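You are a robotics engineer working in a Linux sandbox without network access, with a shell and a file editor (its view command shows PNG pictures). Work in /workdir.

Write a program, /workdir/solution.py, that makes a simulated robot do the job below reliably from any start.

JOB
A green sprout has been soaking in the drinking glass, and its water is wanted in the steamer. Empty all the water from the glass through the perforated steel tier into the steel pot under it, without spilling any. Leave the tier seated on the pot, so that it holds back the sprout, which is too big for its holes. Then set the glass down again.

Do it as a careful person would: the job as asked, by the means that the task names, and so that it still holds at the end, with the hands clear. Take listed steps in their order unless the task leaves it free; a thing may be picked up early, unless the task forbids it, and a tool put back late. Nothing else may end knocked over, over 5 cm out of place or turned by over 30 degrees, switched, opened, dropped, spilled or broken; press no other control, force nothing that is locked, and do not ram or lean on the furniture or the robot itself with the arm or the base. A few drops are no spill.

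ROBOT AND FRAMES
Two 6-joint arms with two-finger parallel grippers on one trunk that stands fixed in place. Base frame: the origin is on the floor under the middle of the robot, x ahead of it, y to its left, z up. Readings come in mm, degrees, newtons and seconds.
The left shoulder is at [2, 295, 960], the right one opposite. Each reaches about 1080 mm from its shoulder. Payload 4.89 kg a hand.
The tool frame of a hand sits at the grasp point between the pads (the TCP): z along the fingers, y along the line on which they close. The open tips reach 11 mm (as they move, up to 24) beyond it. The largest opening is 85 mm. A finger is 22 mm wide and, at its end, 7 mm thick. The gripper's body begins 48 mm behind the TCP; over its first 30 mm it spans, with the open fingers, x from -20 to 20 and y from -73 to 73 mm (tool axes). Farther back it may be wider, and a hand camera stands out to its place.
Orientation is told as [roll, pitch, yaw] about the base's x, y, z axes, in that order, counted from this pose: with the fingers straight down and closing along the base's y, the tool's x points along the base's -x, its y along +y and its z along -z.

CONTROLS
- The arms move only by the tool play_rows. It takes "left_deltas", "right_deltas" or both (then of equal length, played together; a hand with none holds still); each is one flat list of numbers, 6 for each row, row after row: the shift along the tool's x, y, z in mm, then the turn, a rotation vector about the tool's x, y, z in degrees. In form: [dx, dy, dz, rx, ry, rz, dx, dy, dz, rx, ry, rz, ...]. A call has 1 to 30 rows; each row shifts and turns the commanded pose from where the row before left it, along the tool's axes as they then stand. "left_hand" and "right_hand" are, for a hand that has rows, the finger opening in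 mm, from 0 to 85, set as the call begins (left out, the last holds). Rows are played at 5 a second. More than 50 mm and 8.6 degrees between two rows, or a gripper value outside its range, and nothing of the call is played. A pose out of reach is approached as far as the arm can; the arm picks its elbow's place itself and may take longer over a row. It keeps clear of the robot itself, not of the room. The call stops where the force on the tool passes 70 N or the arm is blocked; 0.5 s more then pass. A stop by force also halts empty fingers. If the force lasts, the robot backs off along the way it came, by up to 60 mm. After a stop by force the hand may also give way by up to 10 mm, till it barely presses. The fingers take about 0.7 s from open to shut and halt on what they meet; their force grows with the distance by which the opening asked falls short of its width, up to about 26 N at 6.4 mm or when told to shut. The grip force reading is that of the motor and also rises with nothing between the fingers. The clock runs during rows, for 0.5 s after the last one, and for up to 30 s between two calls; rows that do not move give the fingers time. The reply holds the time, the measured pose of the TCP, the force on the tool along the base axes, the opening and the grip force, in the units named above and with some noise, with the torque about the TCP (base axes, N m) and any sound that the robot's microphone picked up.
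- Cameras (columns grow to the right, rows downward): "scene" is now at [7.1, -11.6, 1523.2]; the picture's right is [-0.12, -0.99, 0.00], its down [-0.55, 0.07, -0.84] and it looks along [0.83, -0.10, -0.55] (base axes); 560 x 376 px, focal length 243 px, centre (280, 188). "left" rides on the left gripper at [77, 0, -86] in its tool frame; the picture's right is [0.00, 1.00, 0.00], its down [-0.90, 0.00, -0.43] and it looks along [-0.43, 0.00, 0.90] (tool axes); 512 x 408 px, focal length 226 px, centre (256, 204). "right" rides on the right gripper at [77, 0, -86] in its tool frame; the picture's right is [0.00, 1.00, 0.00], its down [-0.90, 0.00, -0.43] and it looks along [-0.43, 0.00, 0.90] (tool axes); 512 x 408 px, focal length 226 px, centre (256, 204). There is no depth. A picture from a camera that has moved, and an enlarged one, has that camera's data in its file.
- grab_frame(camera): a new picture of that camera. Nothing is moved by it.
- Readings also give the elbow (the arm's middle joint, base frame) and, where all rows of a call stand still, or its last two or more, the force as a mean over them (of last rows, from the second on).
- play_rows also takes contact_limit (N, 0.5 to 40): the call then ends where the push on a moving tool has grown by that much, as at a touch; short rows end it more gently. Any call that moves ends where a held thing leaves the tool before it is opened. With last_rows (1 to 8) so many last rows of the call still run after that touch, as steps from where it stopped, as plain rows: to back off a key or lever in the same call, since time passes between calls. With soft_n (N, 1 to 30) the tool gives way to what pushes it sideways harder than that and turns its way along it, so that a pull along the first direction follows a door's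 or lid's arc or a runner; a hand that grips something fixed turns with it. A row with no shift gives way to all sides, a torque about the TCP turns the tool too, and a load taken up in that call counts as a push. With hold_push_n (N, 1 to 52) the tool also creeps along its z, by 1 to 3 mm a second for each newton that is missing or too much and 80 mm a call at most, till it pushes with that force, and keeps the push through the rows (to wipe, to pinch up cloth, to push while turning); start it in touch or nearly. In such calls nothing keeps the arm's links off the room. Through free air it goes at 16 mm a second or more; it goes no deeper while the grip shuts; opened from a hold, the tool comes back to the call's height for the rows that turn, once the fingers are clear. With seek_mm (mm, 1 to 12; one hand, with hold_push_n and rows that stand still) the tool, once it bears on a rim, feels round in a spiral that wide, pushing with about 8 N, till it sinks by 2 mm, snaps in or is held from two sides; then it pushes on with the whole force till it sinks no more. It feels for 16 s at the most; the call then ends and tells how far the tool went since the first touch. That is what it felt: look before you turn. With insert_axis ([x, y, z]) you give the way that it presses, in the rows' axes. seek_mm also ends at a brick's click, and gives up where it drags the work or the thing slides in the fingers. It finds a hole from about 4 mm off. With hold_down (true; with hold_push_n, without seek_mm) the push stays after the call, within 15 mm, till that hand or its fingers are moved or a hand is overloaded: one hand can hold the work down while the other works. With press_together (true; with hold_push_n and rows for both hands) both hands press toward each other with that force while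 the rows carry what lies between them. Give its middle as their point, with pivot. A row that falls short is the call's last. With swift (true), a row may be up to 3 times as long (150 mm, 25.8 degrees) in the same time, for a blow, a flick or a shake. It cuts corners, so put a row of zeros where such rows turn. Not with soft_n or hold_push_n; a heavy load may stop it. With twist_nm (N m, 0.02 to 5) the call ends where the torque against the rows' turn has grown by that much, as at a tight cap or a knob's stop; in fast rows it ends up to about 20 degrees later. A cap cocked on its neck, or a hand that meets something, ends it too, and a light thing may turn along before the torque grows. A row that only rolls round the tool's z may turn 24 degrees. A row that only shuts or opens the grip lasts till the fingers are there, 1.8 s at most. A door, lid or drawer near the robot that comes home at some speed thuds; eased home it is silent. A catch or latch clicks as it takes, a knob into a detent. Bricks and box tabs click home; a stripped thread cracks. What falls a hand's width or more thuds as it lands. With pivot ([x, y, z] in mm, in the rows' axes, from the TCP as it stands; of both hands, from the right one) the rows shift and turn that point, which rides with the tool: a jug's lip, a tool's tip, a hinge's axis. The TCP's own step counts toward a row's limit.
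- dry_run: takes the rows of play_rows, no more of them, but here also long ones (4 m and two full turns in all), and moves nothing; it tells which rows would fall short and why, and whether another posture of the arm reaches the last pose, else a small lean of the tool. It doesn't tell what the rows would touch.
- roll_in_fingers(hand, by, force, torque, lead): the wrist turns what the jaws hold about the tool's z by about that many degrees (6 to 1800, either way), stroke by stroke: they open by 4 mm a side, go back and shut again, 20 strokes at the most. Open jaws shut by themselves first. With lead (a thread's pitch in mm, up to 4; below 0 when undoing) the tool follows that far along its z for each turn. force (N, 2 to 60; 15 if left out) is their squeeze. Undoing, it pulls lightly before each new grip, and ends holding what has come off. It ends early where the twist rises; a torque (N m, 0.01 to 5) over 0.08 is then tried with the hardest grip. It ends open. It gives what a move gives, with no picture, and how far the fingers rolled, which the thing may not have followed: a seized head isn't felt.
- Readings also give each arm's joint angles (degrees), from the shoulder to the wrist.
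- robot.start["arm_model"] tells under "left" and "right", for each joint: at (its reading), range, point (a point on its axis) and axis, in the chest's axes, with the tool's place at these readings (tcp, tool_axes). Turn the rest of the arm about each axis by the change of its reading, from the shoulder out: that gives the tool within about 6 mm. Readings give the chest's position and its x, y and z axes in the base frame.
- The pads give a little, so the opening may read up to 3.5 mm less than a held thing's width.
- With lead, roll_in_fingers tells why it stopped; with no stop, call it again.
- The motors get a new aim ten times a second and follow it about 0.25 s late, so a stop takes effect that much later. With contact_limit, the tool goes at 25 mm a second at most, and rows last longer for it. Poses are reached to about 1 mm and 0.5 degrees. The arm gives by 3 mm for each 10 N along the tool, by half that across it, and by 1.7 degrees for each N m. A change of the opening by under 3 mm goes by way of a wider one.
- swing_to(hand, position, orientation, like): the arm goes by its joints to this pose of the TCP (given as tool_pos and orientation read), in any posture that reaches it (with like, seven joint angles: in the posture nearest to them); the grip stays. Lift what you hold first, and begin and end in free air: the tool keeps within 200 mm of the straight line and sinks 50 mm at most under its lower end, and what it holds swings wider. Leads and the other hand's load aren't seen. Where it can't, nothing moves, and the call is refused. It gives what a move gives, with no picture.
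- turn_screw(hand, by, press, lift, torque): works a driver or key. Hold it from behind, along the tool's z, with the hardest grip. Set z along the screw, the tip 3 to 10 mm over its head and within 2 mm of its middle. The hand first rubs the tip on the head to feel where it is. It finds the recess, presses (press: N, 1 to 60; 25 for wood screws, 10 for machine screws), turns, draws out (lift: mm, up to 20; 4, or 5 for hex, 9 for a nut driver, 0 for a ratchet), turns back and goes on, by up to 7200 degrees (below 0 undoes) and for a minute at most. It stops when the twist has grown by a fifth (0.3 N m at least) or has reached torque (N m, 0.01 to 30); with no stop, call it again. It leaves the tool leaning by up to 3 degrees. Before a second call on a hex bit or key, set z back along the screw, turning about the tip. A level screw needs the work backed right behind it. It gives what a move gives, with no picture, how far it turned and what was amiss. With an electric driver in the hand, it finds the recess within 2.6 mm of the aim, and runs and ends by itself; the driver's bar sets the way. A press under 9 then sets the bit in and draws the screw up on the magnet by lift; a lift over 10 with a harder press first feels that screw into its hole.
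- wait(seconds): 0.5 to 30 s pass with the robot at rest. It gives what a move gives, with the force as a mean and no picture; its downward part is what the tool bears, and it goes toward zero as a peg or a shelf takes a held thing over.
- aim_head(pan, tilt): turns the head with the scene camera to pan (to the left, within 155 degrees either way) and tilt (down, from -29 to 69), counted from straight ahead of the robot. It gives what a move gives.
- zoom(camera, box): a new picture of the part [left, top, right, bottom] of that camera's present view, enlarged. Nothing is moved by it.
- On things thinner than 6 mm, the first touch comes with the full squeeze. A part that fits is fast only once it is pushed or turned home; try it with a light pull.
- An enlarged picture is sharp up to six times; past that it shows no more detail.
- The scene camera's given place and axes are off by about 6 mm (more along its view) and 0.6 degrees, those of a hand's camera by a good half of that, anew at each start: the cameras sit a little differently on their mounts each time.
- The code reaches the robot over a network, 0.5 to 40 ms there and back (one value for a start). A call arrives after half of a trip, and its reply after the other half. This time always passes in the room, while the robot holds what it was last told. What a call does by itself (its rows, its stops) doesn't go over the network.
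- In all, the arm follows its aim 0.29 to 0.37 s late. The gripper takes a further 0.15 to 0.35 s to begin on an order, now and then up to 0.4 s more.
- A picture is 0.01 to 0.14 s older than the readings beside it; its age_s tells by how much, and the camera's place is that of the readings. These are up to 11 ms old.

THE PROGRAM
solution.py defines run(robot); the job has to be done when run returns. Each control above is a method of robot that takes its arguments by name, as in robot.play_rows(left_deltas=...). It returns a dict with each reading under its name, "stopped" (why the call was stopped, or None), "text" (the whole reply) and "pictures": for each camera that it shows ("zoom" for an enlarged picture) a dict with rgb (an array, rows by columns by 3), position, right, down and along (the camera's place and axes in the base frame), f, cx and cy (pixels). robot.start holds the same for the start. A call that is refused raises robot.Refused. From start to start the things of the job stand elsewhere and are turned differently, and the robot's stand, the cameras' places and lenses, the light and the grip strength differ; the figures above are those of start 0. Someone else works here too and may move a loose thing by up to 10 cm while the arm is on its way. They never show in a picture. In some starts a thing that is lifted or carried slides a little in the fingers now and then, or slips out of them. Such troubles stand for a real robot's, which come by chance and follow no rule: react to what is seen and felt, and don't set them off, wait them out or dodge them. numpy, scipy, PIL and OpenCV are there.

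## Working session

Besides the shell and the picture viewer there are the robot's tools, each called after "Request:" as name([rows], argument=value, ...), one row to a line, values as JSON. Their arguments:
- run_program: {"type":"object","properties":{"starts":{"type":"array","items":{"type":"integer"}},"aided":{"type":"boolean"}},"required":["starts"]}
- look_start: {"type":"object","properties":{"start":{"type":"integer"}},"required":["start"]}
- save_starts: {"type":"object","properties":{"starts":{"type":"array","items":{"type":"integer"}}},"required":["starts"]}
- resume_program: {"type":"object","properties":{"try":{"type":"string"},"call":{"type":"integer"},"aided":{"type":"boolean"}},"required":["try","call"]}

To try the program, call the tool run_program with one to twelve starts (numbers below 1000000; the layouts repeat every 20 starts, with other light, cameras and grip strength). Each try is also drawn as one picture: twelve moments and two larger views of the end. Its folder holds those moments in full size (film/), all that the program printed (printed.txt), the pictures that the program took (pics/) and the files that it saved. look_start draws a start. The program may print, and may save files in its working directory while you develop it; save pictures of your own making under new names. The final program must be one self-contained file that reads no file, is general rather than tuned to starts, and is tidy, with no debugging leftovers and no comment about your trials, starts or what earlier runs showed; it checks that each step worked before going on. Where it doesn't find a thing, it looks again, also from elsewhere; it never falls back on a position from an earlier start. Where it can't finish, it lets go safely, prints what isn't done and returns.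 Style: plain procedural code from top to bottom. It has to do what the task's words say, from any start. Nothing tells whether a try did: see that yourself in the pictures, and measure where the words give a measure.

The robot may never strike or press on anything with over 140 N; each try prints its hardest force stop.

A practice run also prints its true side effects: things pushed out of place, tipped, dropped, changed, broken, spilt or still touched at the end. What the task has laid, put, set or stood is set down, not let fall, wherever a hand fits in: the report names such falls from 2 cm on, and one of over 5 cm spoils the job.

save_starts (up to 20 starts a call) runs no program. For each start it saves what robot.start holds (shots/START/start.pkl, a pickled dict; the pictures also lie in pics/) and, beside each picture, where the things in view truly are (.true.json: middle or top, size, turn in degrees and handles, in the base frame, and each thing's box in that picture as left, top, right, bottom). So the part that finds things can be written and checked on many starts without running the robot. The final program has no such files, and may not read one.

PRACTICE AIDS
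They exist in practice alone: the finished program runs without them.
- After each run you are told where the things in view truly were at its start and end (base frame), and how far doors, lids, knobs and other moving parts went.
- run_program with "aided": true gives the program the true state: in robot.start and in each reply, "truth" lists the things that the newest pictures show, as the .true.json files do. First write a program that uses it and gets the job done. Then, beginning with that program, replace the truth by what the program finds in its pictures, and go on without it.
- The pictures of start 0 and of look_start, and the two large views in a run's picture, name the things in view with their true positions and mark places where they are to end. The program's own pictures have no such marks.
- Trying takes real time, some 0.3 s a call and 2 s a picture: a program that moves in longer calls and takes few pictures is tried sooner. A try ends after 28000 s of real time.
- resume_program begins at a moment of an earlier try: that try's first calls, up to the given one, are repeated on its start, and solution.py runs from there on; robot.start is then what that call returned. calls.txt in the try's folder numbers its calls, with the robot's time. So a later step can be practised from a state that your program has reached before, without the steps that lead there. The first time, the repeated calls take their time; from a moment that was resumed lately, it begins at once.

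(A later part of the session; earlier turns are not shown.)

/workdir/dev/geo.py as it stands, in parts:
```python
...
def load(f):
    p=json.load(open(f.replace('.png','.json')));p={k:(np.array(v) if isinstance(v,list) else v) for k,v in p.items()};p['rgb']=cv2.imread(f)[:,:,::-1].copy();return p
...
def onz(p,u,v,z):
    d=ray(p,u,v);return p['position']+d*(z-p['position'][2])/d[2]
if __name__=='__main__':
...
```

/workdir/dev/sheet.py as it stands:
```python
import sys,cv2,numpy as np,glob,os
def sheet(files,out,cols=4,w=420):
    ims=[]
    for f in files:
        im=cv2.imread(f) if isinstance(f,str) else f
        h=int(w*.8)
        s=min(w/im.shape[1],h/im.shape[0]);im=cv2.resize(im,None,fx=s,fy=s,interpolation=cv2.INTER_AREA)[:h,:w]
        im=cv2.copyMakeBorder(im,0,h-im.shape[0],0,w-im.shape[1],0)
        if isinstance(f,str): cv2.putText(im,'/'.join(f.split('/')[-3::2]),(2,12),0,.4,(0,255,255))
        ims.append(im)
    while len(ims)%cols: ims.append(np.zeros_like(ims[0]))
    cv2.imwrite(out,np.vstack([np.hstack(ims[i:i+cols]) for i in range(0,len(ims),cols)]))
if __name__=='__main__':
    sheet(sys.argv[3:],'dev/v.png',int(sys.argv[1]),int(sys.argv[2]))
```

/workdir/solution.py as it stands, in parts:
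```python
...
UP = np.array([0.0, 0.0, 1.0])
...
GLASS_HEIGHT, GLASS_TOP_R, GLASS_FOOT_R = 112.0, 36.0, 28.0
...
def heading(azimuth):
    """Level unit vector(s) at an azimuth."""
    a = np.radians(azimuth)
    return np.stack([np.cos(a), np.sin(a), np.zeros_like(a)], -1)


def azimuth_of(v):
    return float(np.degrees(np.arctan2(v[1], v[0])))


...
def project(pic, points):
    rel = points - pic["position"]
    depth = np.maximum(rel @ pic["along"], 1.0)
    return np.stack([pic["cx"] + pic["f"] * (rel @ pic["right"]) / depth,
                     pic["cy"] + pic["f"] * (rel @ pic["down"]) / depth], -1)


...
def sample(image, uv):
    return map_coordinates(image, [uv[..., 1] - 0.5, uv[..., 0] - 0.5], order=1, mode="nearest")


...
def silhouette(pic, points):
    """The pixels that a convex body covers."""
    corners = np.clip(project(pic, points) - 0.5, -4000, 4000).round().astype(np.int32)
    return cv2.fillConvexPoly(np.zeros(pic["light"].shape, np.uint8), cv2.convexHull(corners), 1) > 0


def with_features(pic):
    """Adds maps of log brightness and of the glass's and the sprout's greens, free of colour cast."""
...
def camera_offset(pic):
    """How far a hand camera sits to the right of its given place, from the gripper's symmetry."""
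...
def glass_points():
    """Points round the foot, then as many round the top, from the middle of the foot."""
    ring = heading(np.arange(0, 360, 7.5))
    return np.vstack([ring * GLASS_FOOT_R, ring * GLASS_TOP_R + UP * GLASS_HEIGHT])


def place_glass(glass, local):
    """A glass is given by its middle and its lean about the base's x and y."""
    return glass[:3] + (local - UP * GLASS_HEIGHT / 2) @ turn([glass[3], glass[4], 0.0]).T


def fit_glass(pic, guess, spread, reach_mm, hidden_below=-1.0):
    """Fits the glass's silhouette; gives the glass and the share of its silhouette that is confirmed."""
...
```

Request:
run_program(starts=[0,4,9,12])

```text
start 0: the program ran to its end; ended at 101 s after 53 calls; force stops 0; side effects: none; picture: runs/016_start0/film.png
truly, at the start (base frame, mm): glass middle [940.0, -148.0, 965.0], turned -135.0 degrees; steamer pot middle [750.0, 2.0, 955.0], turned -155.0 degrees; lower steamer tier middle [750.0, 2.0, 1019.0], turned -155.0 degrees
truly, at the end (base frame, mm): glass middle [939.0, -149.0, 965.0], turned -137.0 degrees; steamer pot middle [750.0, 2.0, 955.0], turned -155.0 degrees; lower steamer tier middle [750.0, 2.0, 1019.0], turned -155.0 degrees
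truly, parts that move: left fryer dial turns from 0 (shut) to 210 (open) degrees: 0 at the start, 0 to 0 on the way, 0 at the end; left fryer drawer slides from 0 (shut) to 210 (open) mm: 0 at the start, 0 to 0 on the way, 0 at the end; pan drawer slides from 0 (shut) to 390 (open) mm: 0 at the start, 0 to 0 on the way, 0 at the end; baking drawer slides from 0 (shut) to 390 (open) mm: 0 at the start, 0 to 0 on the way, 0 at the end; right fryer drawer slides from 0 (shut) to 210 (open) mm: 0 at the start, 0 to 0 on the way, 0 at the end; twin fryer wall switch turns from -9 (shut) to 9 (open) degrees: 9 at the start, 9 to 9 on the way, 9 at the end; red cooker switch turns from -9 (shut) to 9 (open) degrees: 9 at the start, 9 to 9 on the way, 9 at the end
DEV foot [ 941. -146.  910.] rim [ 749.    5. 1047.] 26.0 40.0 10 gap 62
DEV 33 83 [-5. -1.] [-0.  0.] 0.92 85.3 0
DEV 41 84 [-3. -2.] [ 0. -0.] 0.93 66.0 0
DEV 46 84 [-4. -2.] [-0.  0.] 0.89 66.0 0
DEV 69 84 [-3. -2.] [-0. -0.] 0.9 65.7 0
DEV 69 83 [-3. -2.] [-0. -0.] 0.89 65.7 0
DEV touch 993.1
DEV touch 993.0
The glass is empty and stands on the worktop; the seated tier holds the sprout.

start 4: the program ran to its end; ended at 101 s after 63 calls; force stops 0; side effects: none; picture: runs/016_start4/film.png
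truly, at the start (base frame, mm): glass middle [905.0, -113.0, 965.0], turned -135.0 degrees; steamer pot middle [737.0, 11.0, 955.0], turned -50.0 degrees; lower steamer tier middle [737.0, 11.0, 1019.0], turned -50.0 degrees
truly, at the end (base frame, mm): glass middle [907.0, -108.0, 965.0], turned -134.0 degrees; steamer pot middle [737.0, 11.0, 955.0], turned -50.0 degrees; lower steamer tier middle [737.0, 11.0, 1019.0], turned -50.0 degrees
truly, parts that move: left fryer dial turns from 0 (shut) to 210 (open) degrees: 0 at the start, 0 to 0 on the way, 0 at the end; left fryer drawer slides from 0 (shut) to 210 (open) mm: 0 at the start, 0 to 0 on the way, 0 at the end; right fryer dial turns from 0 (shut) to 210 (open) degrees: 0 at the start, 0 to 0 on the way, 0 at the end; pan drawer slides from 0 (shut) to 390 (open) mm: 0 at the start, 0 to 0 on the way, 0 at the end; baking drawer slides from 0 (shut) to 390 (open) mm: 0 at the start, 0 to 0 on the way, 0 at the end; right fryer drawer slides from 0 (shut) to 210 (open) mm: 0 at the start, 0 to 0 on the way, 0 at the end; twin fryer wall switch turns from -9 (shut) to 9 (open) degrees: 9 at the start, 9 to 9 on the way, 9 at the end; red cooker switch turns from -9 (shut) to 9 (open) degrees: 9 at the start, 9 to 9 on the way, 9 at the end
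DEV foot [ 904. -114.  913.] rim [ 737.   12. 1050.] 128.0 60.0 10 gap 8
DEV 34 83 [ 1. -1.] [0. 0.] 0.99 85.2 0
DEV 42 83 [-0.  2.] [ 1. -0.] 0.96 67.3 0
DEV 47 83 [0. 1.] [0. 0.] 1.0 67.3 0
DEV 69 84 [1. 1.] [ 1. -0.] 0.99 67.3 0
DEV 69 84 [1. 1.] [ 0. -0.] 0.99 67.3 0
DEV touch 994.9
DEV touch 994.9
The glass is empty and stands on the worktop; the seated tier holds the sprout.

start 9: the program ran to its end; ended at 103 s after 53 calls; force stops 0; side effects: none; picture: runs/016_start9/film.png
truly, at the start (base frame, mm): glass middle [940.0, -148.0, 965.0], turned -135.0 degrees; steamer pot middle [716.0, 42.0, 955.0], turned 9.0 degrees; lower steamer tier middle [716.0, 42.0, 1019.0], turned 9.0 degrees
truly, at the end (base frame, mm): glass middle [937.0, -151.0, 965.0], turned -136.0 degrees; steamer pot middle [716.0, 42.0, 955.0], turned 9.0 degrees; lower steamer tier middle [716.0, 42.0, 1019.0], turned 9.0 degrees
truly, parts that move: left fryer dial turns from 0 (shut) to 210 (open) degrees: 0 at the start, 0 to 0 on the way, 0 at the end; left fryer drawer slides from 0 (shut) to 210 (open) mm: 0 at the start, 0 to 0 on the way, 0 at the end; pan drawer slides from 0 (shut) to 390 (open) mm: 0 at the start, 0 to 0 on the way, 0 at the end; baking drawer slides from 0 (shut) to 390 (open) mm: 0 at the start, 0 to 0 on the way, 0 at the end; right fryer drawer slides from 0 (shut) to 210 (open) mm: 0 at the start, 0 to 0 on the way, 0 at the end; twin fryer wall switch turns from -9 (shut) to 9 (open) degrees: 9 at the start, 9 to 9 on the way, 9 at the end; red cooker switch turns from -9 (shut) to 9 (open) degrees: 9 at the start, 9 to 9 on the way, 9 at the end
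DEV foot [ 943. -146.  909.] rim [ 716.   44. 1046.] 10.0 40.0 10 gap 113
DEV 33 82 [-4. -2.] [-0. -0.] 0.84 85.1 0
DEV 41 83 [-4. -3.] [-0. -0.] 0.87 65.7 0
DEV 47 82 [-4. -3.] [-0.  0.] 0.88 65.7 0
DEV 70 82 [-4. -3.] [-1. -0.] 0.84 65.7 0
DEV 70 83 [-4. -3.] [-1. -0.] 0.83 65.7 0
DEV touch 990.0
DEV touch 990.0
The glass is empty and stands on the worktop; the seated tier holds the sprout.

start 12: the program ran to its end; ended at 162 s after 90 calls; force stops 0; side effects: none; picture: runs/016_start12/film.png
truly, at the start (base frame, mm): glass middle [905.0, -184.0, 965.0], turned -135.0 degrees; steamer pot middle [705.0, 21.0, 955.0], turned 104.0 degrees; lower steamer tier middle [705.0, 21.0, 1019.0], turned 104.0 degrees
truly, at the end (base frame, mm): glass middle [906.0, -184.0, 965.0], turned -140.0 degrees; steamer pot middle [705.0, 21.0, 955.0], turned 104.0 degrees; lower steamer tier middle [705.0, 21.0, 1019.0], turned 104.0 degrees
truly, parts that move: left fryer dial turns from 0 (shut) to 210 (open) degrees: 0 at the start, 0 to 0 on the way, 0 at the end; left fryer drawer slides from 0 (shut) to 210 (open) mm: 0 at the start, 0 to 0 on the way, 0 at the end; pan drawer slides from 0 (shut) to 390 (open) mm: 0 at the start, 0 to 0 on the way, 0 at the end; baking drawer slides from 0 (shut) to 390 (open) mm: 0 at the start, 0 to 0 on the way, 0 at the end; right fryer drawer slides from 0 (shut) to 210 (open) mm: 0 at the start, 0 to 0 on the way, 0 at the end; twin fryer wall switch turns from -9 (shut) to 9 (open) degrees: 9 at the start, 9 to 9 on the way, 9 at the end; red cooker switch turns from -9 (shut) to 9 (open) degrees: 9 at the start, 9 to 9 on the way, 9 at the end
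DEV foot [ 904. -184.  911.] rim [ 704.   21. 1048.] 102.0 40.0 10 gap 67
DEV 33 84 [-2. -0.] [0. 0.] 0.98 85.4 0
DEV 41 101 [-1. -0.] [ 1. -0.] 0.84 66.6 0
Setback: the glass has slid too far in the fingers
DEV touch 1010.7
DEV touch 1010.7
DEV foot [ 907. -184.  910.] rim [ 704.   21. 1047.] 102.0 40.0 10 gap 68
DEV 89 82 [-2. -1.] [ 0. -0.] 0.91 85.4 1
DEV 96 82 [-2. -1.] [1. 1.] 0.99 64.2 0
DEV 103 75 [-2. -1.] [0. 0.] 1.0 62.9 0
DEV 125 70 [-1.  0.] [ 3. -0.] 1.0 62.6 0
DEV 125 70 [-1.  0.] [ 3. -0.] 1.0 62.6 0
DEV touch 963.1
DEV touch 963.1
The glass is empty and stands on the worktop; the seated tier holds the sprout.
```

```bash
cd /workdir && cp dev/sol_v5dev.py solution.py && for s in 100 101 102 103 104 106 107 108 109 111; do echo "== $s"; grep "DEV hold" runs/012_start$s/printed.txt | cut -c9- | awk 'NR==2||NR==3||NR==4' | tr '\n' '|'; echo; done; ls runs/016_start0/pics/*right.png runs/016_start12/pics/*right.png
```

```text
== 100
 37.2 [-2. -0. -3.] [-0.  1.] 0.99 61.6 True| 41.9 [-2. -0. -2.] [-0.  1.] 1.0 61.6 True| 63.5 [-2.  0. -2.] [-0.  1.] 0.99 61.6 False|
== 101
 37.5 [-3. -1. -1.] [-0.  1.] 0.97 61.9 True| 42.7 [-3. -1. -1.] [-0.  1.] 0.93 61.9 True| 64.0 [-3. -1. -1.] [-1.  1.] 0.94 61.9 False|
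== 102
 36.8 [-5. -0. -4.] [-0.  0.] 0.93 63.1 True| 43.1 [-5.  0. -4.] [0. 0.] 1.0 63.1 True| 64.4 [-5. -0. -4.] [0. 1.] 0.98 63.1 False|
== 103
 38.2 [-2. -0. -3.] [0. 0.] 0.93 62.4 True| 44.2 [-3. -0. -3.] [0. 1.] 0.99 62.4 True| 65.9 [-2. -1. -3.] [-0.  1.] 1.0 62.4 False|
== 104
 38.2 [-1. -0. -2.] [-1.  1.] 0.99 64.0 True| 42.7 [-3. -1. -3.] [-1.  1.] 1.0 64.0 True| 64.1 [-2. -1. -2.] [-0.  0.] 0.99 64.0 False|
== 106
 38.5 [-3.  1. -4.] [-0.  1.] 0.98 61.7 True| 44.1 [-3.  0. -3.] [-1.  1.] 0.94 61.7 True| 65.9 [-3.  0. -4.] [-0.  1.] 0.93 61.7 False|
== 107
 38.3 [-3. -1. -2.] [-0.  0.] 0.97 62.4 True| 42.6 [-4. -1. -2.] [-1.  0.] 1.0 60.9 True| 64.2 [ 7. -2.  3.] [ 7. -6.] 1.0 60.1 False|
== 108
 38.0 [-5. -0. -3.] [-0.  0.] 0.99 62.5 True| 42.2 [-9. -0. -2.] [ 3. -4.] 0.99 61.8 True| 63.9 [-11.  -1.  -4.] [ 4. -5.] 0.98 61.8 False|
== 109
 38.0 [-3. -1. -3.] [0. 1.] 0.88 63.4 True| 43.5 [-4. -1. -3.] [-0.  1.] 0.98 63.4 True| 65.1 [-4. -1. -3.] [-0.  1.] 0.98 63.4 False|
== 111
 36.2 [-4. -0. -1.] [-0.  0.] 0.98 63.0 True| 42.9 [-5.  0. -2.] [-0.  1.] 0.94 63.0 True| 64.3 [-5.  0. -2.] [-1.  0.] 0.94 63.0 False|
runs/016_start0/pics/000_right.png
runs/016_start0/pics/008_right.png
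runs/016_start0/pics/012_right.png
runs/016_start0/pics/017_right.png
runs/016_start0/pics/021_right.png
runs/016_start0/pics/024_right.png
runs/016_start0/pics/028_right.png
runs/016_start0/pics/033_right.png
runs/016_start0/pics/038_right.png
runs/016_start0/pics/048_right.png
runs/016_start0/pics/049_right.png
runs/016_start0/pics/064_right.png
runs/016_start12/pics/000_right.png
runs/016_start12/pics/008_right.png
runs/016_start12/pics/012_right.png
runs/016_start12/pics/017_right.png
runs/016_start12/pics/021_right.png
runs/016_start12/pics/025_right.png
runs/016_start12/pics/029_right.png
runs/016_start12/pics/034_right.png
runs/016_start12/pics/051_right.png
runs/016_start12/pics/055_right.png
runs/016_start12/pics/060_right.png
runs/016_start12/pics/064_right.png
runs/016_start12/pics/067_right.png
runs/016_start12/pics/071_right.png
runs/016_start12/pics/076_right.png
runs/016_start12/pics/081_right.png
runs/016_start12/pics/090_right.png
runs/016_start12/pics/091_right.png
runs/016_start12/pics/108_right.png
```

```bash
cd /workdir && python3 dev/sheet.py 3 512 runs/016_start0/pics/038_right.png runs/016_start0/pics/048_right.png runs/016_start12/pics/081_right.png runs/016_start12/pics/090_right.png runs/015_start104/pics/045_right.png runs/015_start104/pics/040_right.png
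```

```text
(no output)
```

View /workdir/dev/v.png

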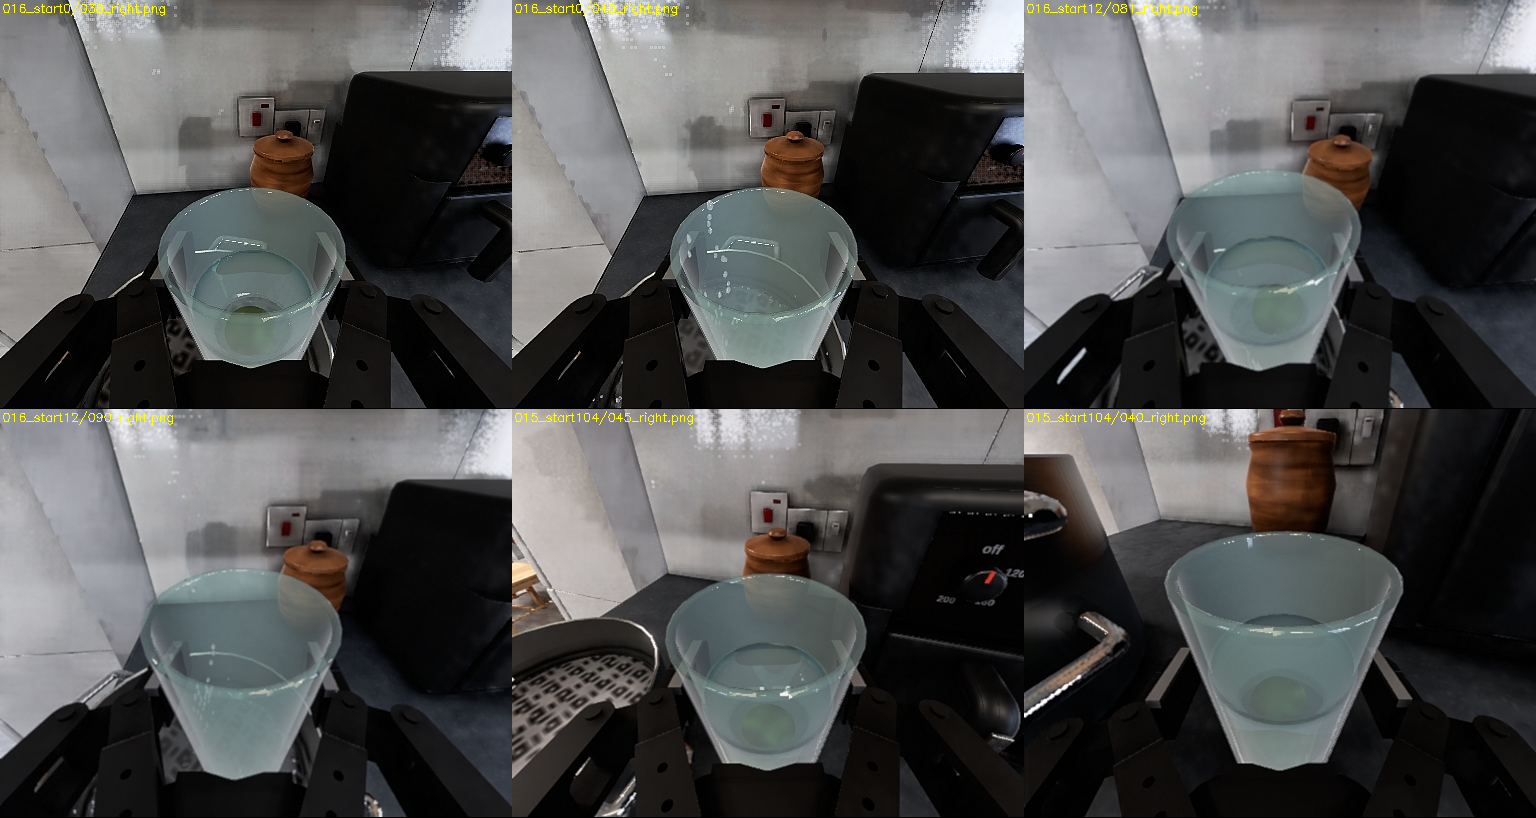

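```bash
cd /workdir && cat > dev/water.py <<'E'
import sys,glob,pickle,os,numpy as np
sys.path.insert(0,'.');sys.path.insert(0,'dev')
from geo import load
import solution as S
from multiprocessing import Pool
def tool(p):
    C=np.column_stack([[0,1,0],[-.9026,0,-.4305],[-.4305,0,.9026]]);W=np.column_stack([p['right'],p['down'],p['along']])
    A=W@C.T;return p['position']-A@[77,0,-86],A
def one(run):
    fs=sorted(glob.glob(f'{run}/pics/*_right.png'))[1:]
    off=S.camera_offset(S.with_features(load(fs[0])));out=[]
    for f in fs:
        p=load(f);pos,A=tool(p)
        p=S.with_features(p);p['position']=p['position']+off*p['right']
        if (p['tint'][150:330,230:280]>0.03).mean()<0.5: continue
        gs=[np.r_[pos+S.UP*(56-h),0,0] for h in range(35,96,15)]
        g,c=max((S.fit_glass(p,x,[8,8,8,6,6],12,hidden_below=20) for x in gs),key=lambda t:t[1])
        if c>0.6: out.append((f,p,g,c,56-(g[2]-pos[2]),np.degrees(np.arcsin(-A[2,2]))))
    return out
if __name__=='__main__':
    runs=sorted(r for r in glob.glob('runs/01[23456]_*'))
    with Pool(4) as P: R=sum(P.map(one,runs),[])
    pickle.dump(R,open('dev/inhand.pkl','wb'));print(len(R))
E
nproc; time python3 dev/water.py && cat > dev/water2.py <<'E'
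import sys,pickle,numpy as np
sys.path.insert(0,'.')
import solution as S
from solution import *
R=pickle.load(open('dev/inhand.pkl','rb'))
def score(pic,glass,side,lo,hi):
    heights = np.arange(lo, hi, 0.5)[:, None, None]
    radii = np.interp(heights, [0, GLASS_HEIGHT], [GLASS_FOOT_R, GLASS_TOP_R])-(2 if side else 0)
    wall = heading(azimuth_of(pic["position"] - glass[:3]) +side+ np.arange(-30, 31, 5.0)) * radii + UP * heights
    light = np.median(sample(pic["light"], project(pic, place_glass(glass, wall))), axis=1)
    d=(np.minimum(light[:-12], light[12:]) - light[6:-6])
    return d.max(),lo+3+d.argmax()/2
for f,p,g,c,h,pitch in R:
    leaf=(silhouette(p,place_glass(g,glass_points()))&(p['leaf']>0.04)).sum()
    print(f[5:].replace('/pics/',' ')[:-10],'p%.0f h%.0f c%.2f'%(pitch,h,c),'near %.3f %.0f'%score(p,g,0,22,96),'far %.3f %.0f'%score(p,g,180,22,96),leaf)
E
python3 dev/water2.py
```

```text
2multiprocessing.pool.RemoteTraceback: 
"""
Traceback (most recent call last):
  File "/workdir/dev/water.py", line 11, in one
    off=S.camera_offset(S.with_features(load(fs[0])));out=[]
                                             ~~^^^
IndexError: list index out of range
"""

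The above exception was the direct cause of the following exception:

Traceback (most recent call last):
  File "/workdir/dev/water.py", line 22, in <module>
    with Pool(4) as P: R=sum(P.map(one,runs),[])
                             ~~~~~^^^^^^^^^^
IndexError: list index out of range

real	1m28.260s
user	2m39.847s
sys	0m2.899s
python3.13: can't open file '/workdir/dev/water2.py': [Errno 2] No such file or directory
```

```bash
cd /workdir && sed -i "s/runs\/01\[23456\]_\*/runs\/01[2356]_*/; s/Pool(4)/Pool(2)/" dev/water.py && time python3 dev/water.py; cat > dev/water2.py <<'E'
import sys,pickle,numpy as np
sys.path.insert(0,'.')
import solution as S
from solution import *
R=pickle.load(open('dev/inhand.pkl','rb'))
def score(pic,glass,side,lo,hi):
    heights = np.arange(lo, hi, 0.5)[:, None, None]
    radii = np.interp(heights, [0, GLASS_HEIGHT], [GLASS_FOOT_R, GLASS_TOP_R])-(2 if side else 0)
    wall = heading(azimuth_of(pic["position"] - glass[:3]) +side+ np.arange(-30, 31, 5.0)) * radii + UP * heights
    light = np.median(sample(pic["light"], project(pic, place_glass(glass, wall))), axis=1)
    d=(np.minimum(light[:-12], light[12:]) - light[6:-6])
    return d.max(),lo+3+d.argmax()/2
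for f,p,g,c,h,pitch in R:
    leaf=(silhouette(p,place_glass(g,glass_points()))&(p['leaf']>0.04)).sum()
    print(f[5:].replace('/pics/',' ').replace('start','')[:-10],'p%.0f h%.0f'%(pitch,h),'n %.2f %.0f'%score(p,g,0,22,96),'f %.2f %.0f'%score(p,g,180,22,96),leaf)
E
python3 dev/water2.py | pr -3 -t -w 150
```

```text
144
012_100 028 p4 h58 n 0.12 74 f 0.01 66 1413	  012_109 038 p4 h60 n 0.12 75 f 0.11 70 1119	    015_105 039 p16 h43 n 0.06 80 f 0.13 68 0
012_100 033 p4 h58 n 0.12 74 f 0.03 77 412	  012_109 048 p4 h60 n 0.02 36 f 0.01 82 9	    015_105 049 p16 h38 n 0.01 84 f 0.02 82 0
012_100 037 p4 h58 n 0.15 74 f 0.03 68 295	  012_109 049 p4 h60 n 0.01 64 f 0.01 58 13	    015_105 050 p16 h38 n 0.01 84 f 0.03 82 0
012_100 048 p4 h58 n 0.02 87 f 0.01 80 0	  012_110 028 p4 h59 n 0.13 75 f 0.01 63 965	    015_107 028 p16 h42 n 0.08 63 f 0.11 66 19
012_100 049 p4 h58 n 0.02 87 f 0.02 75 0	  012_110 058 p4 h59 n 0.10 74 f 0.01 62 1112	    015_107 033 p16 h41 n 0.07 79 f 0.12 68 0
012_101 028 p4 h59 n 0.13 75 f 0.01 52 621	  012_110 063 p4 h59 n 0.12 73 f 0.02 26 1286	    015_107 037 p16 h41 n 0.08 80 f 0.14 68 0
012_101 033 p4 h59 n 0.13 74 f 0.02 64 170	  012_110 068 p4 h59 n 0.12 74 f 0.10 74 1602	    015_107 048 p16 h37 n 0.00 85 f 0.01 91 0
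012_101 038 p4 h59 n 0.12 75 f 0.03 64 261	  012_110 079 p4 h57 n 0.01 50 f 0.11 74 0	    015_107 049 p16 h37 n 0.00 86 f 0.02 91 0
012_101 048 p4 h59 n 0.01 86 f 0.04 74 0	  012_110 080 p4 h57 n 0.01 58 f 0.11 74 0	    015_110 029 p16 h41 n 0.07 63 f 0.10 65 881
012_101 049 p4 h59 n 0.01 71 f 0.04 73 0	  012_111 027 p4 h60 n 0.10 76 f 0.25 68 1006	    015_110 034 p16 h41 n 0.04 68 f 0.09 64 669
012_102 028 p4 h61 n 0.11 76 f 0.27 69 1111	  012_111 032 p4 h61 n 0.11 75 f 0.21 69 173	    015_110 039 p16 h41 n 0.08 64 f 0.08 66 347
012_102 033 p4 h61 n 0.13 76 f 0.21 68 1199	  012_111 037 p4 h61 n 0.11 75 f 0.26 70 83	    015_110 049 p16 h41 n 0.01 89 f 0.02 80 0
012_102 038 p4 h62 n 0.14 76 f 0.31 69 912	  012_111 047 p4 h61 n 0.01 38 f 0.04 80 0	    015_110 050 p16 h41 n 0.01 88 f 0.02 78 0
012_102 048 p4 h62 n 0.02 39 f 0.05 87 0	  012_111 048 p4 h61 n 0.02 41 f 0.03 80 0	    015_15 028 p16 h42 n 0.06 62 f 0.13 66 0
012_102 049 p4 h62 n 0.01 81 f 0.04 87 0	  013_105 028 p10 h40 n 0.15 64 f 0.03 65 2233	    015_15 033 p16 h62 n 0.02 83 f 0.18 67 849
012_103 028 p4 h58 n 0.11 74 f 0.03 63 929	  013_105 033 p10 h89 n 0.04 86 f 0.05 64 1123	    015_15 069 p16 h40 n 0.06 62 f 0.12 66 11
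012_103 033 p4 h59 n 0.11 75 f 0.02 62 932	  013_105 068 p11 h40 n 0.11 64 f 0.02 66 1736	    015_15 079 p16 h45 n 0.10 77 f 0.17 70 0
012_103 038 p4 h59 n 0.16 75 f 0.06 80 420	  013_105 073 p10 h57 n 0.10 76 f 0.11 68 1037	    015_15 088 p16 h45 n 0.01 25 f 0.03 80 0
012_103 048 p4 h59 n 0.03 42 f 0.04 80 0	  013_105 108 p11 h39 n 0.12 64 f 0.03 66 2072	    015_15 089 p16 h45 n 0.01 25 f 0.03 80 0
012_103 049 p4 h59 n 0.05 44 f 0.04 80 0	  013_105 113 p9 h39 n 0.16 76 f 0.03 68 856	    015_2 028 p16 h43 n 0.06 63 f 0.10 65 1459
012_104 034 p4 h57 n 0.11 75 f 0.01 65 98	  013_105 118 p10 h47 n 0.09 78 f 0.18 68 0	    015_2 059 p16 h42 n 0.06 62 f 0.11 64 1512
012_104 040 p4 h57 n 0.13 74 f 0.03 85 0	  013_105 127 p10 h44 n 0.01 78 f 0.16 74 0	    015_2 090 p16 h41 n 0.05 62 f 0.11 64 1527
012_104 044 p4 h58 n 0.11 75 f 0.04 74 989	  013_105 128 p10 h44 n 0.01 60 f 0.15 74 0	    015_2 095 p16 h41 n 0.08 62 f 0.11 64 154
012_104 055 p4 h58 n 0.02 38 f 0.04 74 0	  013_110 079 p12 h39 n 0.15 64 f 0.01 65 1237	    015_2 100 p16 h40 n 0.07 77 f 0.11 66 0
012_104 056 p4 h58 n 0.03 37 f 0.04 74 0	  013_110 084 p10 h39 n 0.13 67 f 0.03 64 1365	    015_2 109 p16 h40 n 0.02 88 f 0.03 90 0
012_105 028 p4 h59 n 0.13 75 f 0.08 70 2465	  013_110 089 p10 h40 n 0.09 71 f 0.07 74 763	    015_2 110 p16 h40 n 0.01 88 f 0.04 90 2
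012_105 060 p3 h60 n 0.13 75 f 0.04 70 904	  013_110 098 p10 h31 n 0.01 45 f 0.06 88 0	    016_0 028 p10 h84 n 0.03 81 f 0.16 68 1004
012_105 065 p4 h61 n 0.12 75 f 0.08 70 346	  013_110 099 p10 h31 n 0.01 81 f 0.07 88 2	    016_0 033 p10 h84 n 0.04 82 f 0.13 68 555
012_105 070 p4 h61 n 0.12 76 f 0.16 70 0	  013_15 028 p11 h39 n 0.13 63 f 0.03 65 598	    016_0 038 p10 h84 n 0.04 82 f 0.15 68 894
012_105 080 p4 h61 n 0.02 64 f 0.03 84 0	  013_15 033 p10 h39 n 0.16 64 f 0.03 66 354	    016_0 048 p10 h84 n 0.03 70 f 0.02 33 0
012_105 081 p4 h61 n 0.01 64 f 0.04 84 0	  013_15 038 p10 h38 n 0.11 75 f 0.08 79 117	    016_0 049 p10 h84 n 0.03 70 f 0.02 34 0
012_106 028 p4 h59 n 0.14 75 f 0.04 62 211	  013_15 048 p10 h26 n 0.01 62 f 0.03 80 0	    016_12 029 p10 h84 n 0.04 82 f 0.15 68 1376
012_106 033 p4 h59 n 0.16 75 f 0.03 62 86	  013_15 049 p10 h26 n 0.01 66 f 0.03 80 0	    016_12 034 p10 h102 n 0.02 72 f 0.08 67 523
012_106 038 p4 h59 n 0.13 74 f 0.04 78 0	  013_2 028 p12 h40 n 0.11 64 f 0.02 65 1966	    016_12 071 p10 h83 n 0.05 82 f 0.15 68 1336
012_106 048 p4 h59 n 0.02 60 f 0.03 78 0	  013_2 033 p10 h39 n 0.13 76 f 0.03 68 263	    016_12 076 p10 h83 n 0.04 80 f 0.17 68 103
012_106 049 p4 h59 n 0.02 59 f 0.04 78 0	  013_2 039 p10 h39 n 0.12 76 f 0.18 78 261	    016_12 081 p10 h75 n 0.05 80 f 0.16 68 523
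012_107 028 p4 h59 n 0.13 74 f 0.01 64 496	  013_2 049 p10 h37 n 0.02 90 f 0.08 74 1	    016_12 090 p10 h70 n -0.00 82 f 0.02 92 0
012_107 033 p4 h59 n 0.14 75 f 0.02 92 164	  013_2 050 p10 h37 n 0.02 70 f 0.08 74 0	    016_12 091 p10 h70 n 0.00 82 f 0.02 92 0
012_107 037 p4 h60 n 0.15 76 f 0.03 70 519	  015_104 040 p10 h51 n 0.09 76 f 0.13 68 121	    016_4 035 p10 h84 n 0.03 80 f 0.17 68 133
012_107 048 p4 h50 n 0.02 71 f 0.06 61 0	  015_104 045 p10 h72 n 0.07 80 f 0.18 68 139	    016_4 040 p10 h84 n 0.04 82 f 0.15 68 0
012_107 049 p4 h50 n 0.02 72 f 0.07 62 0	  015_104 099 p10 h50 n 0.07 77 f 0.11 68 0	    016_4 045 p10 h84 n 0.05 82 f 0.10 68 600
012_108 028 p4 h60 n 0.11 75 f 0.28 68 569	  015_104 137 p16 h43 n 0.04 62 f 0.10 64 0	    016_4 055 p10 h84 n 0.01 37 f 0.04 30 0
012_108 033 p4 h61 n 0.09 76 f 0.21 68 158	  015_104 142 p16 h42 n 0.06 80 f 0.12 68 0	    016_4 056 p10 h84 n 0.01 32 f 0.03 30 0
012_108 037 p4 h65 n 0.11 81 f 0.26 66 302	  015_104 146 p16 h42 n 0.06 79 f 0.14 67 40	    016_9 028 p10 h82 n 0.01 72 f 0.15 68 282
012_108 048 p4 h67 n 0.02 92 f 0.01 66 0	  015_104 156 p16 h41 n 0.01 66 f 0.01 84 0	    016_9 033 p10 h83 n 0.01 78 f 0.15 68 306
012_108 049 p4 h67 n 0.01 92 f 0.02 54 0	  015_104 157 p16 h41 n 0.02 66 f 0.01 84 0	    016_9 038 p10 h83 n 0.02 81 f 0.15 68 291
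012_109 028 p4 h59 n 0.13 74 f 0.02 70 575	  015_105 029 p16 h42 n 0.05 78 f 0.11 68 1466	    016_9 048 p10 h83 n 0.02 78 f 0.03 30 0
012_109 033 p4 h59 n 0.12 74 f 0.02 70 1064	  015_105 034 p16 h42 n 0.03 80 f 0.11 68 434	    016_9 049 p10 h83 n 0.02 51 f 0.02 38 0
real	1m38.134s
user	2m51.194s
sys	0m5.579s
```

```bash
cd /workdir && cat > dev/water3.py <<'E'
import sys,pickle,numpy as np
sys.path.insert(0,'.')
from solution import *
R=pickle.load(open('dev/inhand.pkl','rb'))
import itertools
# the last two in-hand pictures of each run show the emptied glass
lab=[]
for k,(f,*_) in enumerate(R):
    run=f.split('/')[1];later=[g for g,*_ in R[k+1:] if g.split('/')[1]==run];lab.append(len(later)>=2)
lab=np.array(lab)
def score(pic,glass,inset,gap,mode):
    heights = np.arange(22, 96, 0.5)[:, None, None]
    radii = np.interp(heights, [0, GLASS_HEIGHT], [GLASS_FOOT_R, GLASS_TOP_R])-inset
    az=azimuth_of(pic["position"] - glass[:3])
    if mode=='near': a=np.arange(-30,31,5.)
    elif mode=='nearw': a=np.arange(-60,61,5.)
    else: a=np.arange(0,360,5.)
    ring=heading(az+a)
    if mode in('near','nearw'):
        light = np.median(sample(pic["light"], project(pic, place_glass(glass, ring*radii+UP*heights))), axis=1)
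        d=np.minimum(light[:-2*gap], light[2*gap:]) - light[gap:-gap]
    else:
        L=[sample(pic["light"], project(pic, place_glass(glass, ring*(radii+s*gap/2)+UP*heights))) for s in(-1,0,1)]
        d=np.minimum(L[0],L[2])-L[1]
        d=np.clip(d,0,0.08).mean(1) if mode=='mean' else np.percentile(d,int(mode),axis=1)
    return d.max(),22+d.argmax()/2
for mode,inset,gap in itertools.product(['near','nearw','mean','50','35'],[0,1.5,3,4.5],[4,6]):
    s=np.array([score(p,g,inset,gap,mode) for f,p,g,c,h,pi in R])
    ok=np.array([h<87 and pi<14 for f,p,g,c,h,pi in R])
    F=np.sort(s[lab&ok,0]);E=np.sort(s[~lab&ok,0])
    print(mode,inset,gap,'full',F[[0,3,8,len(F)//2]].round(3),'empty',E[[len(E)//2,-3,-1]].round(3),'h',np.percentile(s[lab&ok,1],[10,50,90]))
E
python3 dev/water3.py
```

```text
near 0 4 full [0.013 0.017 0.028 0.102] empty [0.015 0.03  0.041] h [64.1 73.  78.6]
near 0 6 full [0.01  0.028 0.038 0.116] empty [0.016 0.032 0.048] h [63.4 72.  78. ]
near 1.5 4 full [0.012 0.019 0.028 0.113] empty [0.012 0.038 0.049] h [59.5 70.5 73.6]
near 1.5 6 full [0.014 0.038 0.044 0.121] empty [0.015 0.028 0.042] h [58.5 69.5 73. ]
near 3 4 full [0.01  0.017 0.025 0.111] empty [0.012 0.025 0.03 ] h [57.  68.  68.5]
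near 3 6 full [0.012 0.035 0.043 0.12 ] empty [0.015 0.024 0.03 ] h [58.  66.5 67.6]
near 4.5 4 full [0.01  0.021 0.029 0.105] empty [0.011 0.027 0.033] h [56.4 65.  65.5]
near 4.5 6 full [0.015 0.036 0.045 0.111] empty [0.014 0.024 0.035] h [55.  64.  64.5]
nearw 0 4 full [0.018 0.028 0.041 0.078] empty [0.016 0.041 0.069] h [61.5 73.  78.1]
nearw 0 6 full [0.015 0.034 0.046 0.1  ] empty [0.017 0.032 0.035] h [61.5 72.5 77.5]
nearw 1.5 4 full [0.011 0.016 0.018 0.049] empty [0.014 0.024 0.036] h [58.5 71.  75.5]
nearw 1.5 6 full [0.019 0.026 0.031 0.07 ] empty [0.013 0.028 0.039] h [59.5 70.5 74.5]
nearw 3 4 full [0.006 0.014 0.022 0.086] empty [0.013 0.023 0.025] h [55.5 67.5 68.5]
nearw 3 6 full [0.012 0.021 0.044 0.115] empty [0.016 0.024 0.026] h [54.9 66.5 67.5]
nearw 4.5 4 full [0.007 0.022 0.032 0.109] empty [0.01  0.023 0.038] h [53.  64.5 65. ]
nearw 4.5 6 full [0.014 0.029 0.053 0.122] empty [0.012 0.024 0.027] h [52.  63.5 64. ]
mean 0 4 full [0.014 0.015 0.016 0.017] empty [0.008 0.01  0.011] h [64.4 75.  75.5]
mean 0 6 full [0.013 0.013 0.014 0.017] empty [0.007 0.01  0.013] h [64.  73.5 75.5]
mean 1.5 4 full [0.018 0.019 0.02  0.021] empty [0.01  0.011 0.012] h [63.4 72.  73. ]
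mean 1.5 6 full [0.015 0.017 0.017 0.02 ] empty [0.007 0.011 0.012] h [64.4 72.5 73. ]
mean 3 4 full [0.014 0.015 0.016 0.03 ] empty [0.011 0.013 0.014] h [60.4 69.  70. ]
mean 3 6 full [0.014 0.014 0.016 0.03 ] empty [0.008 0.012 0.015] h [60.4 69.  69.5]
mean 4.5 4 full [0.013 0.014 0.015 0.022] empty [0.005 0.007 0.01 ] h [57.9 67.  71. ]
mean 4.5 6 full [0.012 0.013 0.015 0.021] empty [0.007 0.011 0.012] h [57.5 67.  70.5]
50 0 4 full [-0.01  -0.007 -0.006 -0.004] empty [-0.006 -0.004 -0.003] h [36.4 64.  80.7]
50 0 6 full [-0.013 -0.012 -0.008 -0.006] empty [-0.011 -0.005 -0.004] h [35.9 63.5 78.8]
50 1.5 4 full [-0.006 -0.005 -0.004 -0.002] empty [-0.005 -0.003 -0.003] h [42.8 72.  74. ]
50 1.5 6 full [-0.01  -0.007 -0.007 -0.004] empty [-0.008 -0.006 -0.005] h [41.4 67.  74.5]
50 3 4 full [-0.003 -0.001  0.003  0.017] empty [-0.003 -0.002 -0.001] h [66.5 69.  69.5]
50 3 6 full [-0.005 -0.     0.008  0.016] empty [-0.007 -0.003 -0.003] h [66.  69.  69.5]
50 4.5 4 full [-0.007 -0.004 -0.003  0.   ] empty [-0.006 -0.003 -0.002] h [50.7 70.  71.1]
50 4.5 6 full [-0.006 -0.004 -0.004  0.001] empty [-0.007 -0.003 -0.002] h [51.9 69.5 70.5]
35 0 4 full [-0.031 -0.023 -0.02  -0.014] empty [-0.022 -0.013 -0.008] h [36.5 64.  89.6]
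35 0 6 full [-0.045 -0.029 -0.027 -0.02 ] empty [-0.034 -0.025 -0.011] h [36.4 56.  87.2]
35 1.5 4 full [-0.017 -0.014 -0.012 -0.008] empty [-0.015 -0.008 -0.007] h [41.4 72.  75.5]
35 1.5 6 full [-0.035 -0.021 -0.019 -0.014] empty [-0.03  -0.015 -0.012] h [41.5 64.5 75.1]
35 3 4 full [-0.008 -0.007 -0.005  0.005] empty [-0.009 -0.005 -0.004] h [64.3 69.  69.5]
35 3 6 full [-0.02  -0.014 -0.011 -0.007] empty [-0.021 -0.016 -0.005] h [54.  68.  69.5]
35 4.5 4 full [-0.016 -0.013 -0.011 -0.007] empty [-0.014 -0.008 -0.005] h [42.3 51.5 82.3]
35 4.5 6 full [-0.024 -0.019 -0.016 -0.008] empty [-0.018 -0.012 -0.006] h [45.8 53.  84.2]
```

```bash
cd /workdir && diff solution.py dev/sol_v5dev.py && echo same && sed -i "s/^for mode,inset,gap in .*/for mode,inset,gap in itertools.product(['mean','60','70','80'],[1.5,2,2.5,3],[3,4]):/" dev/water3.py && python3 dev/water3.py
```

```text
same
mean 1.5 3 full [0.014 0.016 0.018 0.021] empty [0.011 0.012 0.012] h [63.4 72.5 73.1]
mean 1.5 4 full [0.018 0.019 0.02  0.021] empty [0.01  0.011 0.012] h [63.4 72.  73. ]
mean 2 3 full [0.014 0.017 0.017 0.025] empty [0.016 0.018 0.019] h [62.4 72.  72.5]
mean 2 4 full [0.016 0.018 0.02  0.024] empty [0.011 0.013 0.014] h [62.  72.  72.5]
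mean 2.5 3 full [0.014 0.015 0.016 0.022] empty [0.014 0.015 0.016] h [61.4 70.  71.1]
mean 2.5 4 full [0.015 0.017 0.019 0.022] empty [0.015 0.016 0.016] h [61. 70. 71.]
mean 3 3 full [0.014 0.014 0.016 0.028] empty [0.01  0.011 0.012] h [60.5 69.  70. ]
mean 3 4 full [0.014 0.015 0.016 0.03 ] empty [0.011 0.013 0.014] h [60.4 69.  70. ]
60 1.5 3 full [-0.003 -0.001 -0.001  0.002] empty [-0.001 -0.001 -0.   ] h [65.5 72.  76. ]
60 1.5 4 full [-0.002 -0.001 -0.001  0.005] empty [-0.002 -0.001 -0.001] h [65.  72.  73.6]
60 2 3 full [-0.     0.001  0.002  0.007] empty [0.    0.001 0.002] h [66.  72.  73.5]
60 2 4 full [-0.001 -0.     0.004  0.009] empty [-0.001 -0.     0.   ] h [65.5 72.  72.5]
60 2.5 3 full [-0.001 -0.001  0.     0.006] empty [0.    0.003 0.003] h [66.  69.5 74. ]
60 2.5 4 full [-0.002 -0.     0.001  0.01 ] empty [-0.     0.002  0.003] h [66.  68.5 71.6]
60 3 3 full [-0.001 -0.001  0.     0.023] empty [-0.001  0.001  0.001] h [66.5 69.  70. ]
60 3 4 full [-0.001  0.005  0.008  0.028] empty [-0.001  0.     0.001] h [66.5 69.  69.6]
70 1.5 3 full [0.005 0.006 0.007 0.018] empty [0.001 0.004 0.005] h [65.5 72.  73.5]
70 1.5 4 full [0.006 0.008 0.01  0.023] empty [0.001 0.004 0.007] h [65.5 71.5 73. ]
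70 2 3 full [0.005 0.009 0.018 0.044] empty [0.005 0.011 0.014] h [66.  72.  72.5]
70 2 4 full [0.012 0.014 0.018 0.04 ] empty [0.002 0.006 0.007] h [66.  72.  72.5]
70 2.5 3 full [0.003 0.006 0.009 0.025] empty [0.003 0.011 0.013] h [66.5 69.5 71.5]
70 2.5 4 full [0.006 0.011 0.013 0.037] empty [0.004 0.009 0.01 ] h [66.  69.5 71.1]
70 3 3 full [0.001 0.004 0.008 0.047] empty [0.001 0.006 0.009] h [66.5 69.5 70. ]
70 3 4 full [0.007 0.011 0.014 0.053] empty [0.003 0.008 0.01 ] h [66.9 69.  70. ]
80 1.5 3 full [0.033 0.042 0.048 0.08 ] empty [0.008 0.016 0.025] h [63.4 72.  73. ]
80 1.5 4 full [0.047 0.052 0.06  0.081] empty [0.008 0.017 0.02 ] h [63.  72.  72.5]
80 2 3 full [0.013 0.043 0.049 0.081] empty [0.032 0.083 0.087] h [65.  71.5 72. ]
80 2 4 full [0.04  0.051 0.056 0.08 ] empty [0.011 0.017 0.02 ] h [62.4 71.5 72. ]
80 2.5 3 full [0.009 0.015 0.036 0.075] empty [0.021 0.042 0.046] h [65.5 70.5 71.5]
80 2.5 4 full [0.019 0.041 0.055 0.08 ] empty [0.021 0.033 0.04 ] h [64.4 70.  71. ]
80 3 3 full [0.004 0.009 0.044 0.086] empty [0.009 0.019 0.03 ] h [66.9 69.5 70. ]
80 3 4 full [0.014 0.022 0.044 0.09 ] empty [0.015 0.02  0.021] h [65.6 69.5 70. ]
```

```bash
cd /workdir && python3 - <<'E'
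src=open('dev/water3.py').read().split('for mode,inset,gap in')[0]
exec(src)
for inset,gap in((2,3),(1.5,4),(1.5,5),(1,4),(1,5)):
    s=np.array([score(p,g,inset,gap,'80') for f,p,g,c,h,pi in R])
    ok=np.array([h<87 and pi<14 for f,p,g,c,h,pi in R])
    e=[(round(s[k,0],3),s[k,1],R[k][0][5:].replace('/pics/',' ')[:-10]) for k in np.argsort(-s[:,0]) if not lab[k]][:4]
    f=[(round(s[k,0],3),s[k,1],R[k][0][5:].replace('/pics/',' ')[:-10]) for k in np.argsort(s[:,0]) if lab[k] and ok[k]][:3]
    print(inset,gap,'\n  E',[(float(a),float(b),c) for a,b,c in e],'\n  F',[(float(a),float(b),c) for a,b,c in f])
E
```

```text
2 3 
  E [(0.087, 70.5, '012_start103 049'), (0.086, 77.5, '012_start102 049'), (0.083, 70.5, '012_start103 048'), (0.074, 73.0, '012_start109 048')] 
  F [(0.013, 65.5, '013_start15 028'), (0.032, 60.0, '013_start15 033'), (0.035, 68.0, '016_start9 038')]
1.5 4 
  E [(0.02, 71.5, '016_start9 048'), (0.018, 75.5, '016_start9 049'), (0.017, 80.5, '012_start103 049'), (0.016, 87.0, '012_start102 048')] 
  F [(0.047, 67.5, '016_start4 040'), (0.049, 67.5, '015_start104 045'), (0.049, 67.0, '013_start110 089')]
1.5 5 
  E [(0.024, 87.0, '012_start102 049'), (0.021, 87.0, '012_start102 048'), (0.015, 32.5, '016_start0 049'), (0.015, 60.0, '016_start0 048')] 
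  F [(0.043, 67.0, '013_start110 089'), (0.045, 60.0, '013_start15 028'), (0.049, 72.5, '012_start101 038')]
1 4 
  E [(0.02, 73.5, '016_start9 048'), (0.013, 31.5, '016_start0 049'), (0.013, 86.5, '012_start102 049'), (0.013, 89.0, '015_start107 048')] 
  F [(0.026, 72.0, '012_start110 068'), (0.029, 72.0, '012_start110 063'), (0.033, 74.0, '012_start105 065')]
1 5 
  E [(0.016, 74.0, '016_start9 049'), (0.015, 29.5, '016_start4 055'), (0.015, 62.5, '016_start0 049'), (0.015, 57.0, '016_start9 048')] 
  F [(0.025, 74.0, '012_start105 065'), (0.026, 73.0, '012_start105 070'), (0.026, 65.5, '012_start110 068')]
```

```bash
cd /workdir && python3 - <<'E'
src=open('dev/water3.py').read().split('def score')[0]
exec(src)
def score(pic,glass,inset,gap,half,pc):
    heights = np.arange(22, 92, 0.5)[:, None, None]
    radii = np.interp(heights, [0, GLASS_HEIGHT], [GLASS_FOOT_R, GLASS_TOP_R])-inset
    arc=heading(azimuth_of(pic["position"] - glass[:3])+np.arange(-half,half+1,5.))
    ring=np.vstack([arc,-arc])
    L=[sample(pic["light"], project(pic, place_glass(glass, ring*(radii+s)+UP*heights))) for s in(-gap,0,gap)]
    return np.percentile(np.minimum(L[0],L[2])-L[1],pc,axis=1).max()
ok=np.array([h<87 and pi<14 for f,p,g,c,h,pi in R])
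for half,pc in((60,75),(60,65),(45,70),(50,80)):
  for inset,gap in((1.5,2),(2,1.5),(2,2),(2.5,2),(2,2.5),(3,2)):
    s=np.array([score(p,g,inset,gap,half,pc) for f,p,g,c,h,pi in R])
    F=np.sort(s[lab&ok]);E=np.sort(s[~lab])
    print(half,pc,inset,gap,'full',F[[0,3,8,len(F)//2]].round(3),'empty',E[[len(E)//2,-3,-1]].round(3))
E
```

```text
60 75 1.5 2 full [0.052 0.057 0.063 0.08 ] empty [0.003 0.009 0.012]
60 75 2 1.5 full [0.036 0.043 0.053 0.079] empty [0.006 0.019 0.023]
60 75 2 2 full [0.054 0.059 0.067 0.082] empty [0.004 0.01  0.013]
60 75 2.5 2 full [0.046 0.055 0.064 0.087] empty [0.009 0.02  0.024]
60 75 2 2.5 full [0.046 0.058 0.065 0.083] empty [0.003 0.012 0.017]
60 75 3 2 full [0.039 0.051 0.06  0.094] empty [0.007 0.016 0.027]
60 65 1.5 2 full [0.001 0.011 0.012 0.026] empty [-0.001  0.001  0.002]
60 65 2 1.5 full [0.007 0.011 0.019 0.043] empty [0.001 0.007 0.008]
60 65 2 2 full [0.011 0.018 0.029 0.05 ] empty [-0.     0.003  0.006]
60 65 2.5 2 full [0.012 0.02  0.035 0.066] empty [0.001 0.007 0.01 ]
60 65 2 2.5 full [0.017 0.019 0.023 0.044] empty [-0.001  0.001  0.002]
60 65 3 2 full [0.008 0.013 0.02  0.077] empty [0.001 0.006 0.011]
45 70 1.5 2 full [0.056 0.062 0.069 0.087] empty [0.003 0.011 0.013]
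45 70 2 1.5 full [0.035 0.047 0.055 0.092] empty [0.002 0.014 0.016]
45 70 2 2 full [0.054 0.064 0.071 0.09 ] empty [0.002 0.007 0.01 ]
45 70 2.5 2 full [0.055 0.064 0.067 0.092] empty [0.002 0.009 0.012]
45 70 2 2.5 full [0.065 0.069 0.073 0.089] empty [0.003 0.012 0.021]
45 70 3 2 full [0.052 0.062 0.068 0.097] empty [0.002 0.009 0.011]
50 80 1.5 2 full [0.066 0.075 0.08  0.101] empty [0.01  0.021 0.027]
50 80 2 1.5 full [0.051 0.058 0.069 0.104] empty [0.008 0.031 0.038]
50 80 2 2 full [0.07  0.077 0.08  0.101] empty [0.009 0.02  0.038]
50 80 2.5 2 full [0.068 0.076 0.084 0.101] empty [0.01  0.02  0.028]
50 80 2 2.5 full [0.08  0.086 0.089 0.1  ] empty [0.011 0.026 0.032]
50 80 3 2 full [0.075 0.078 0.086 0.106] empty [0.009 0.02  0.021]
```

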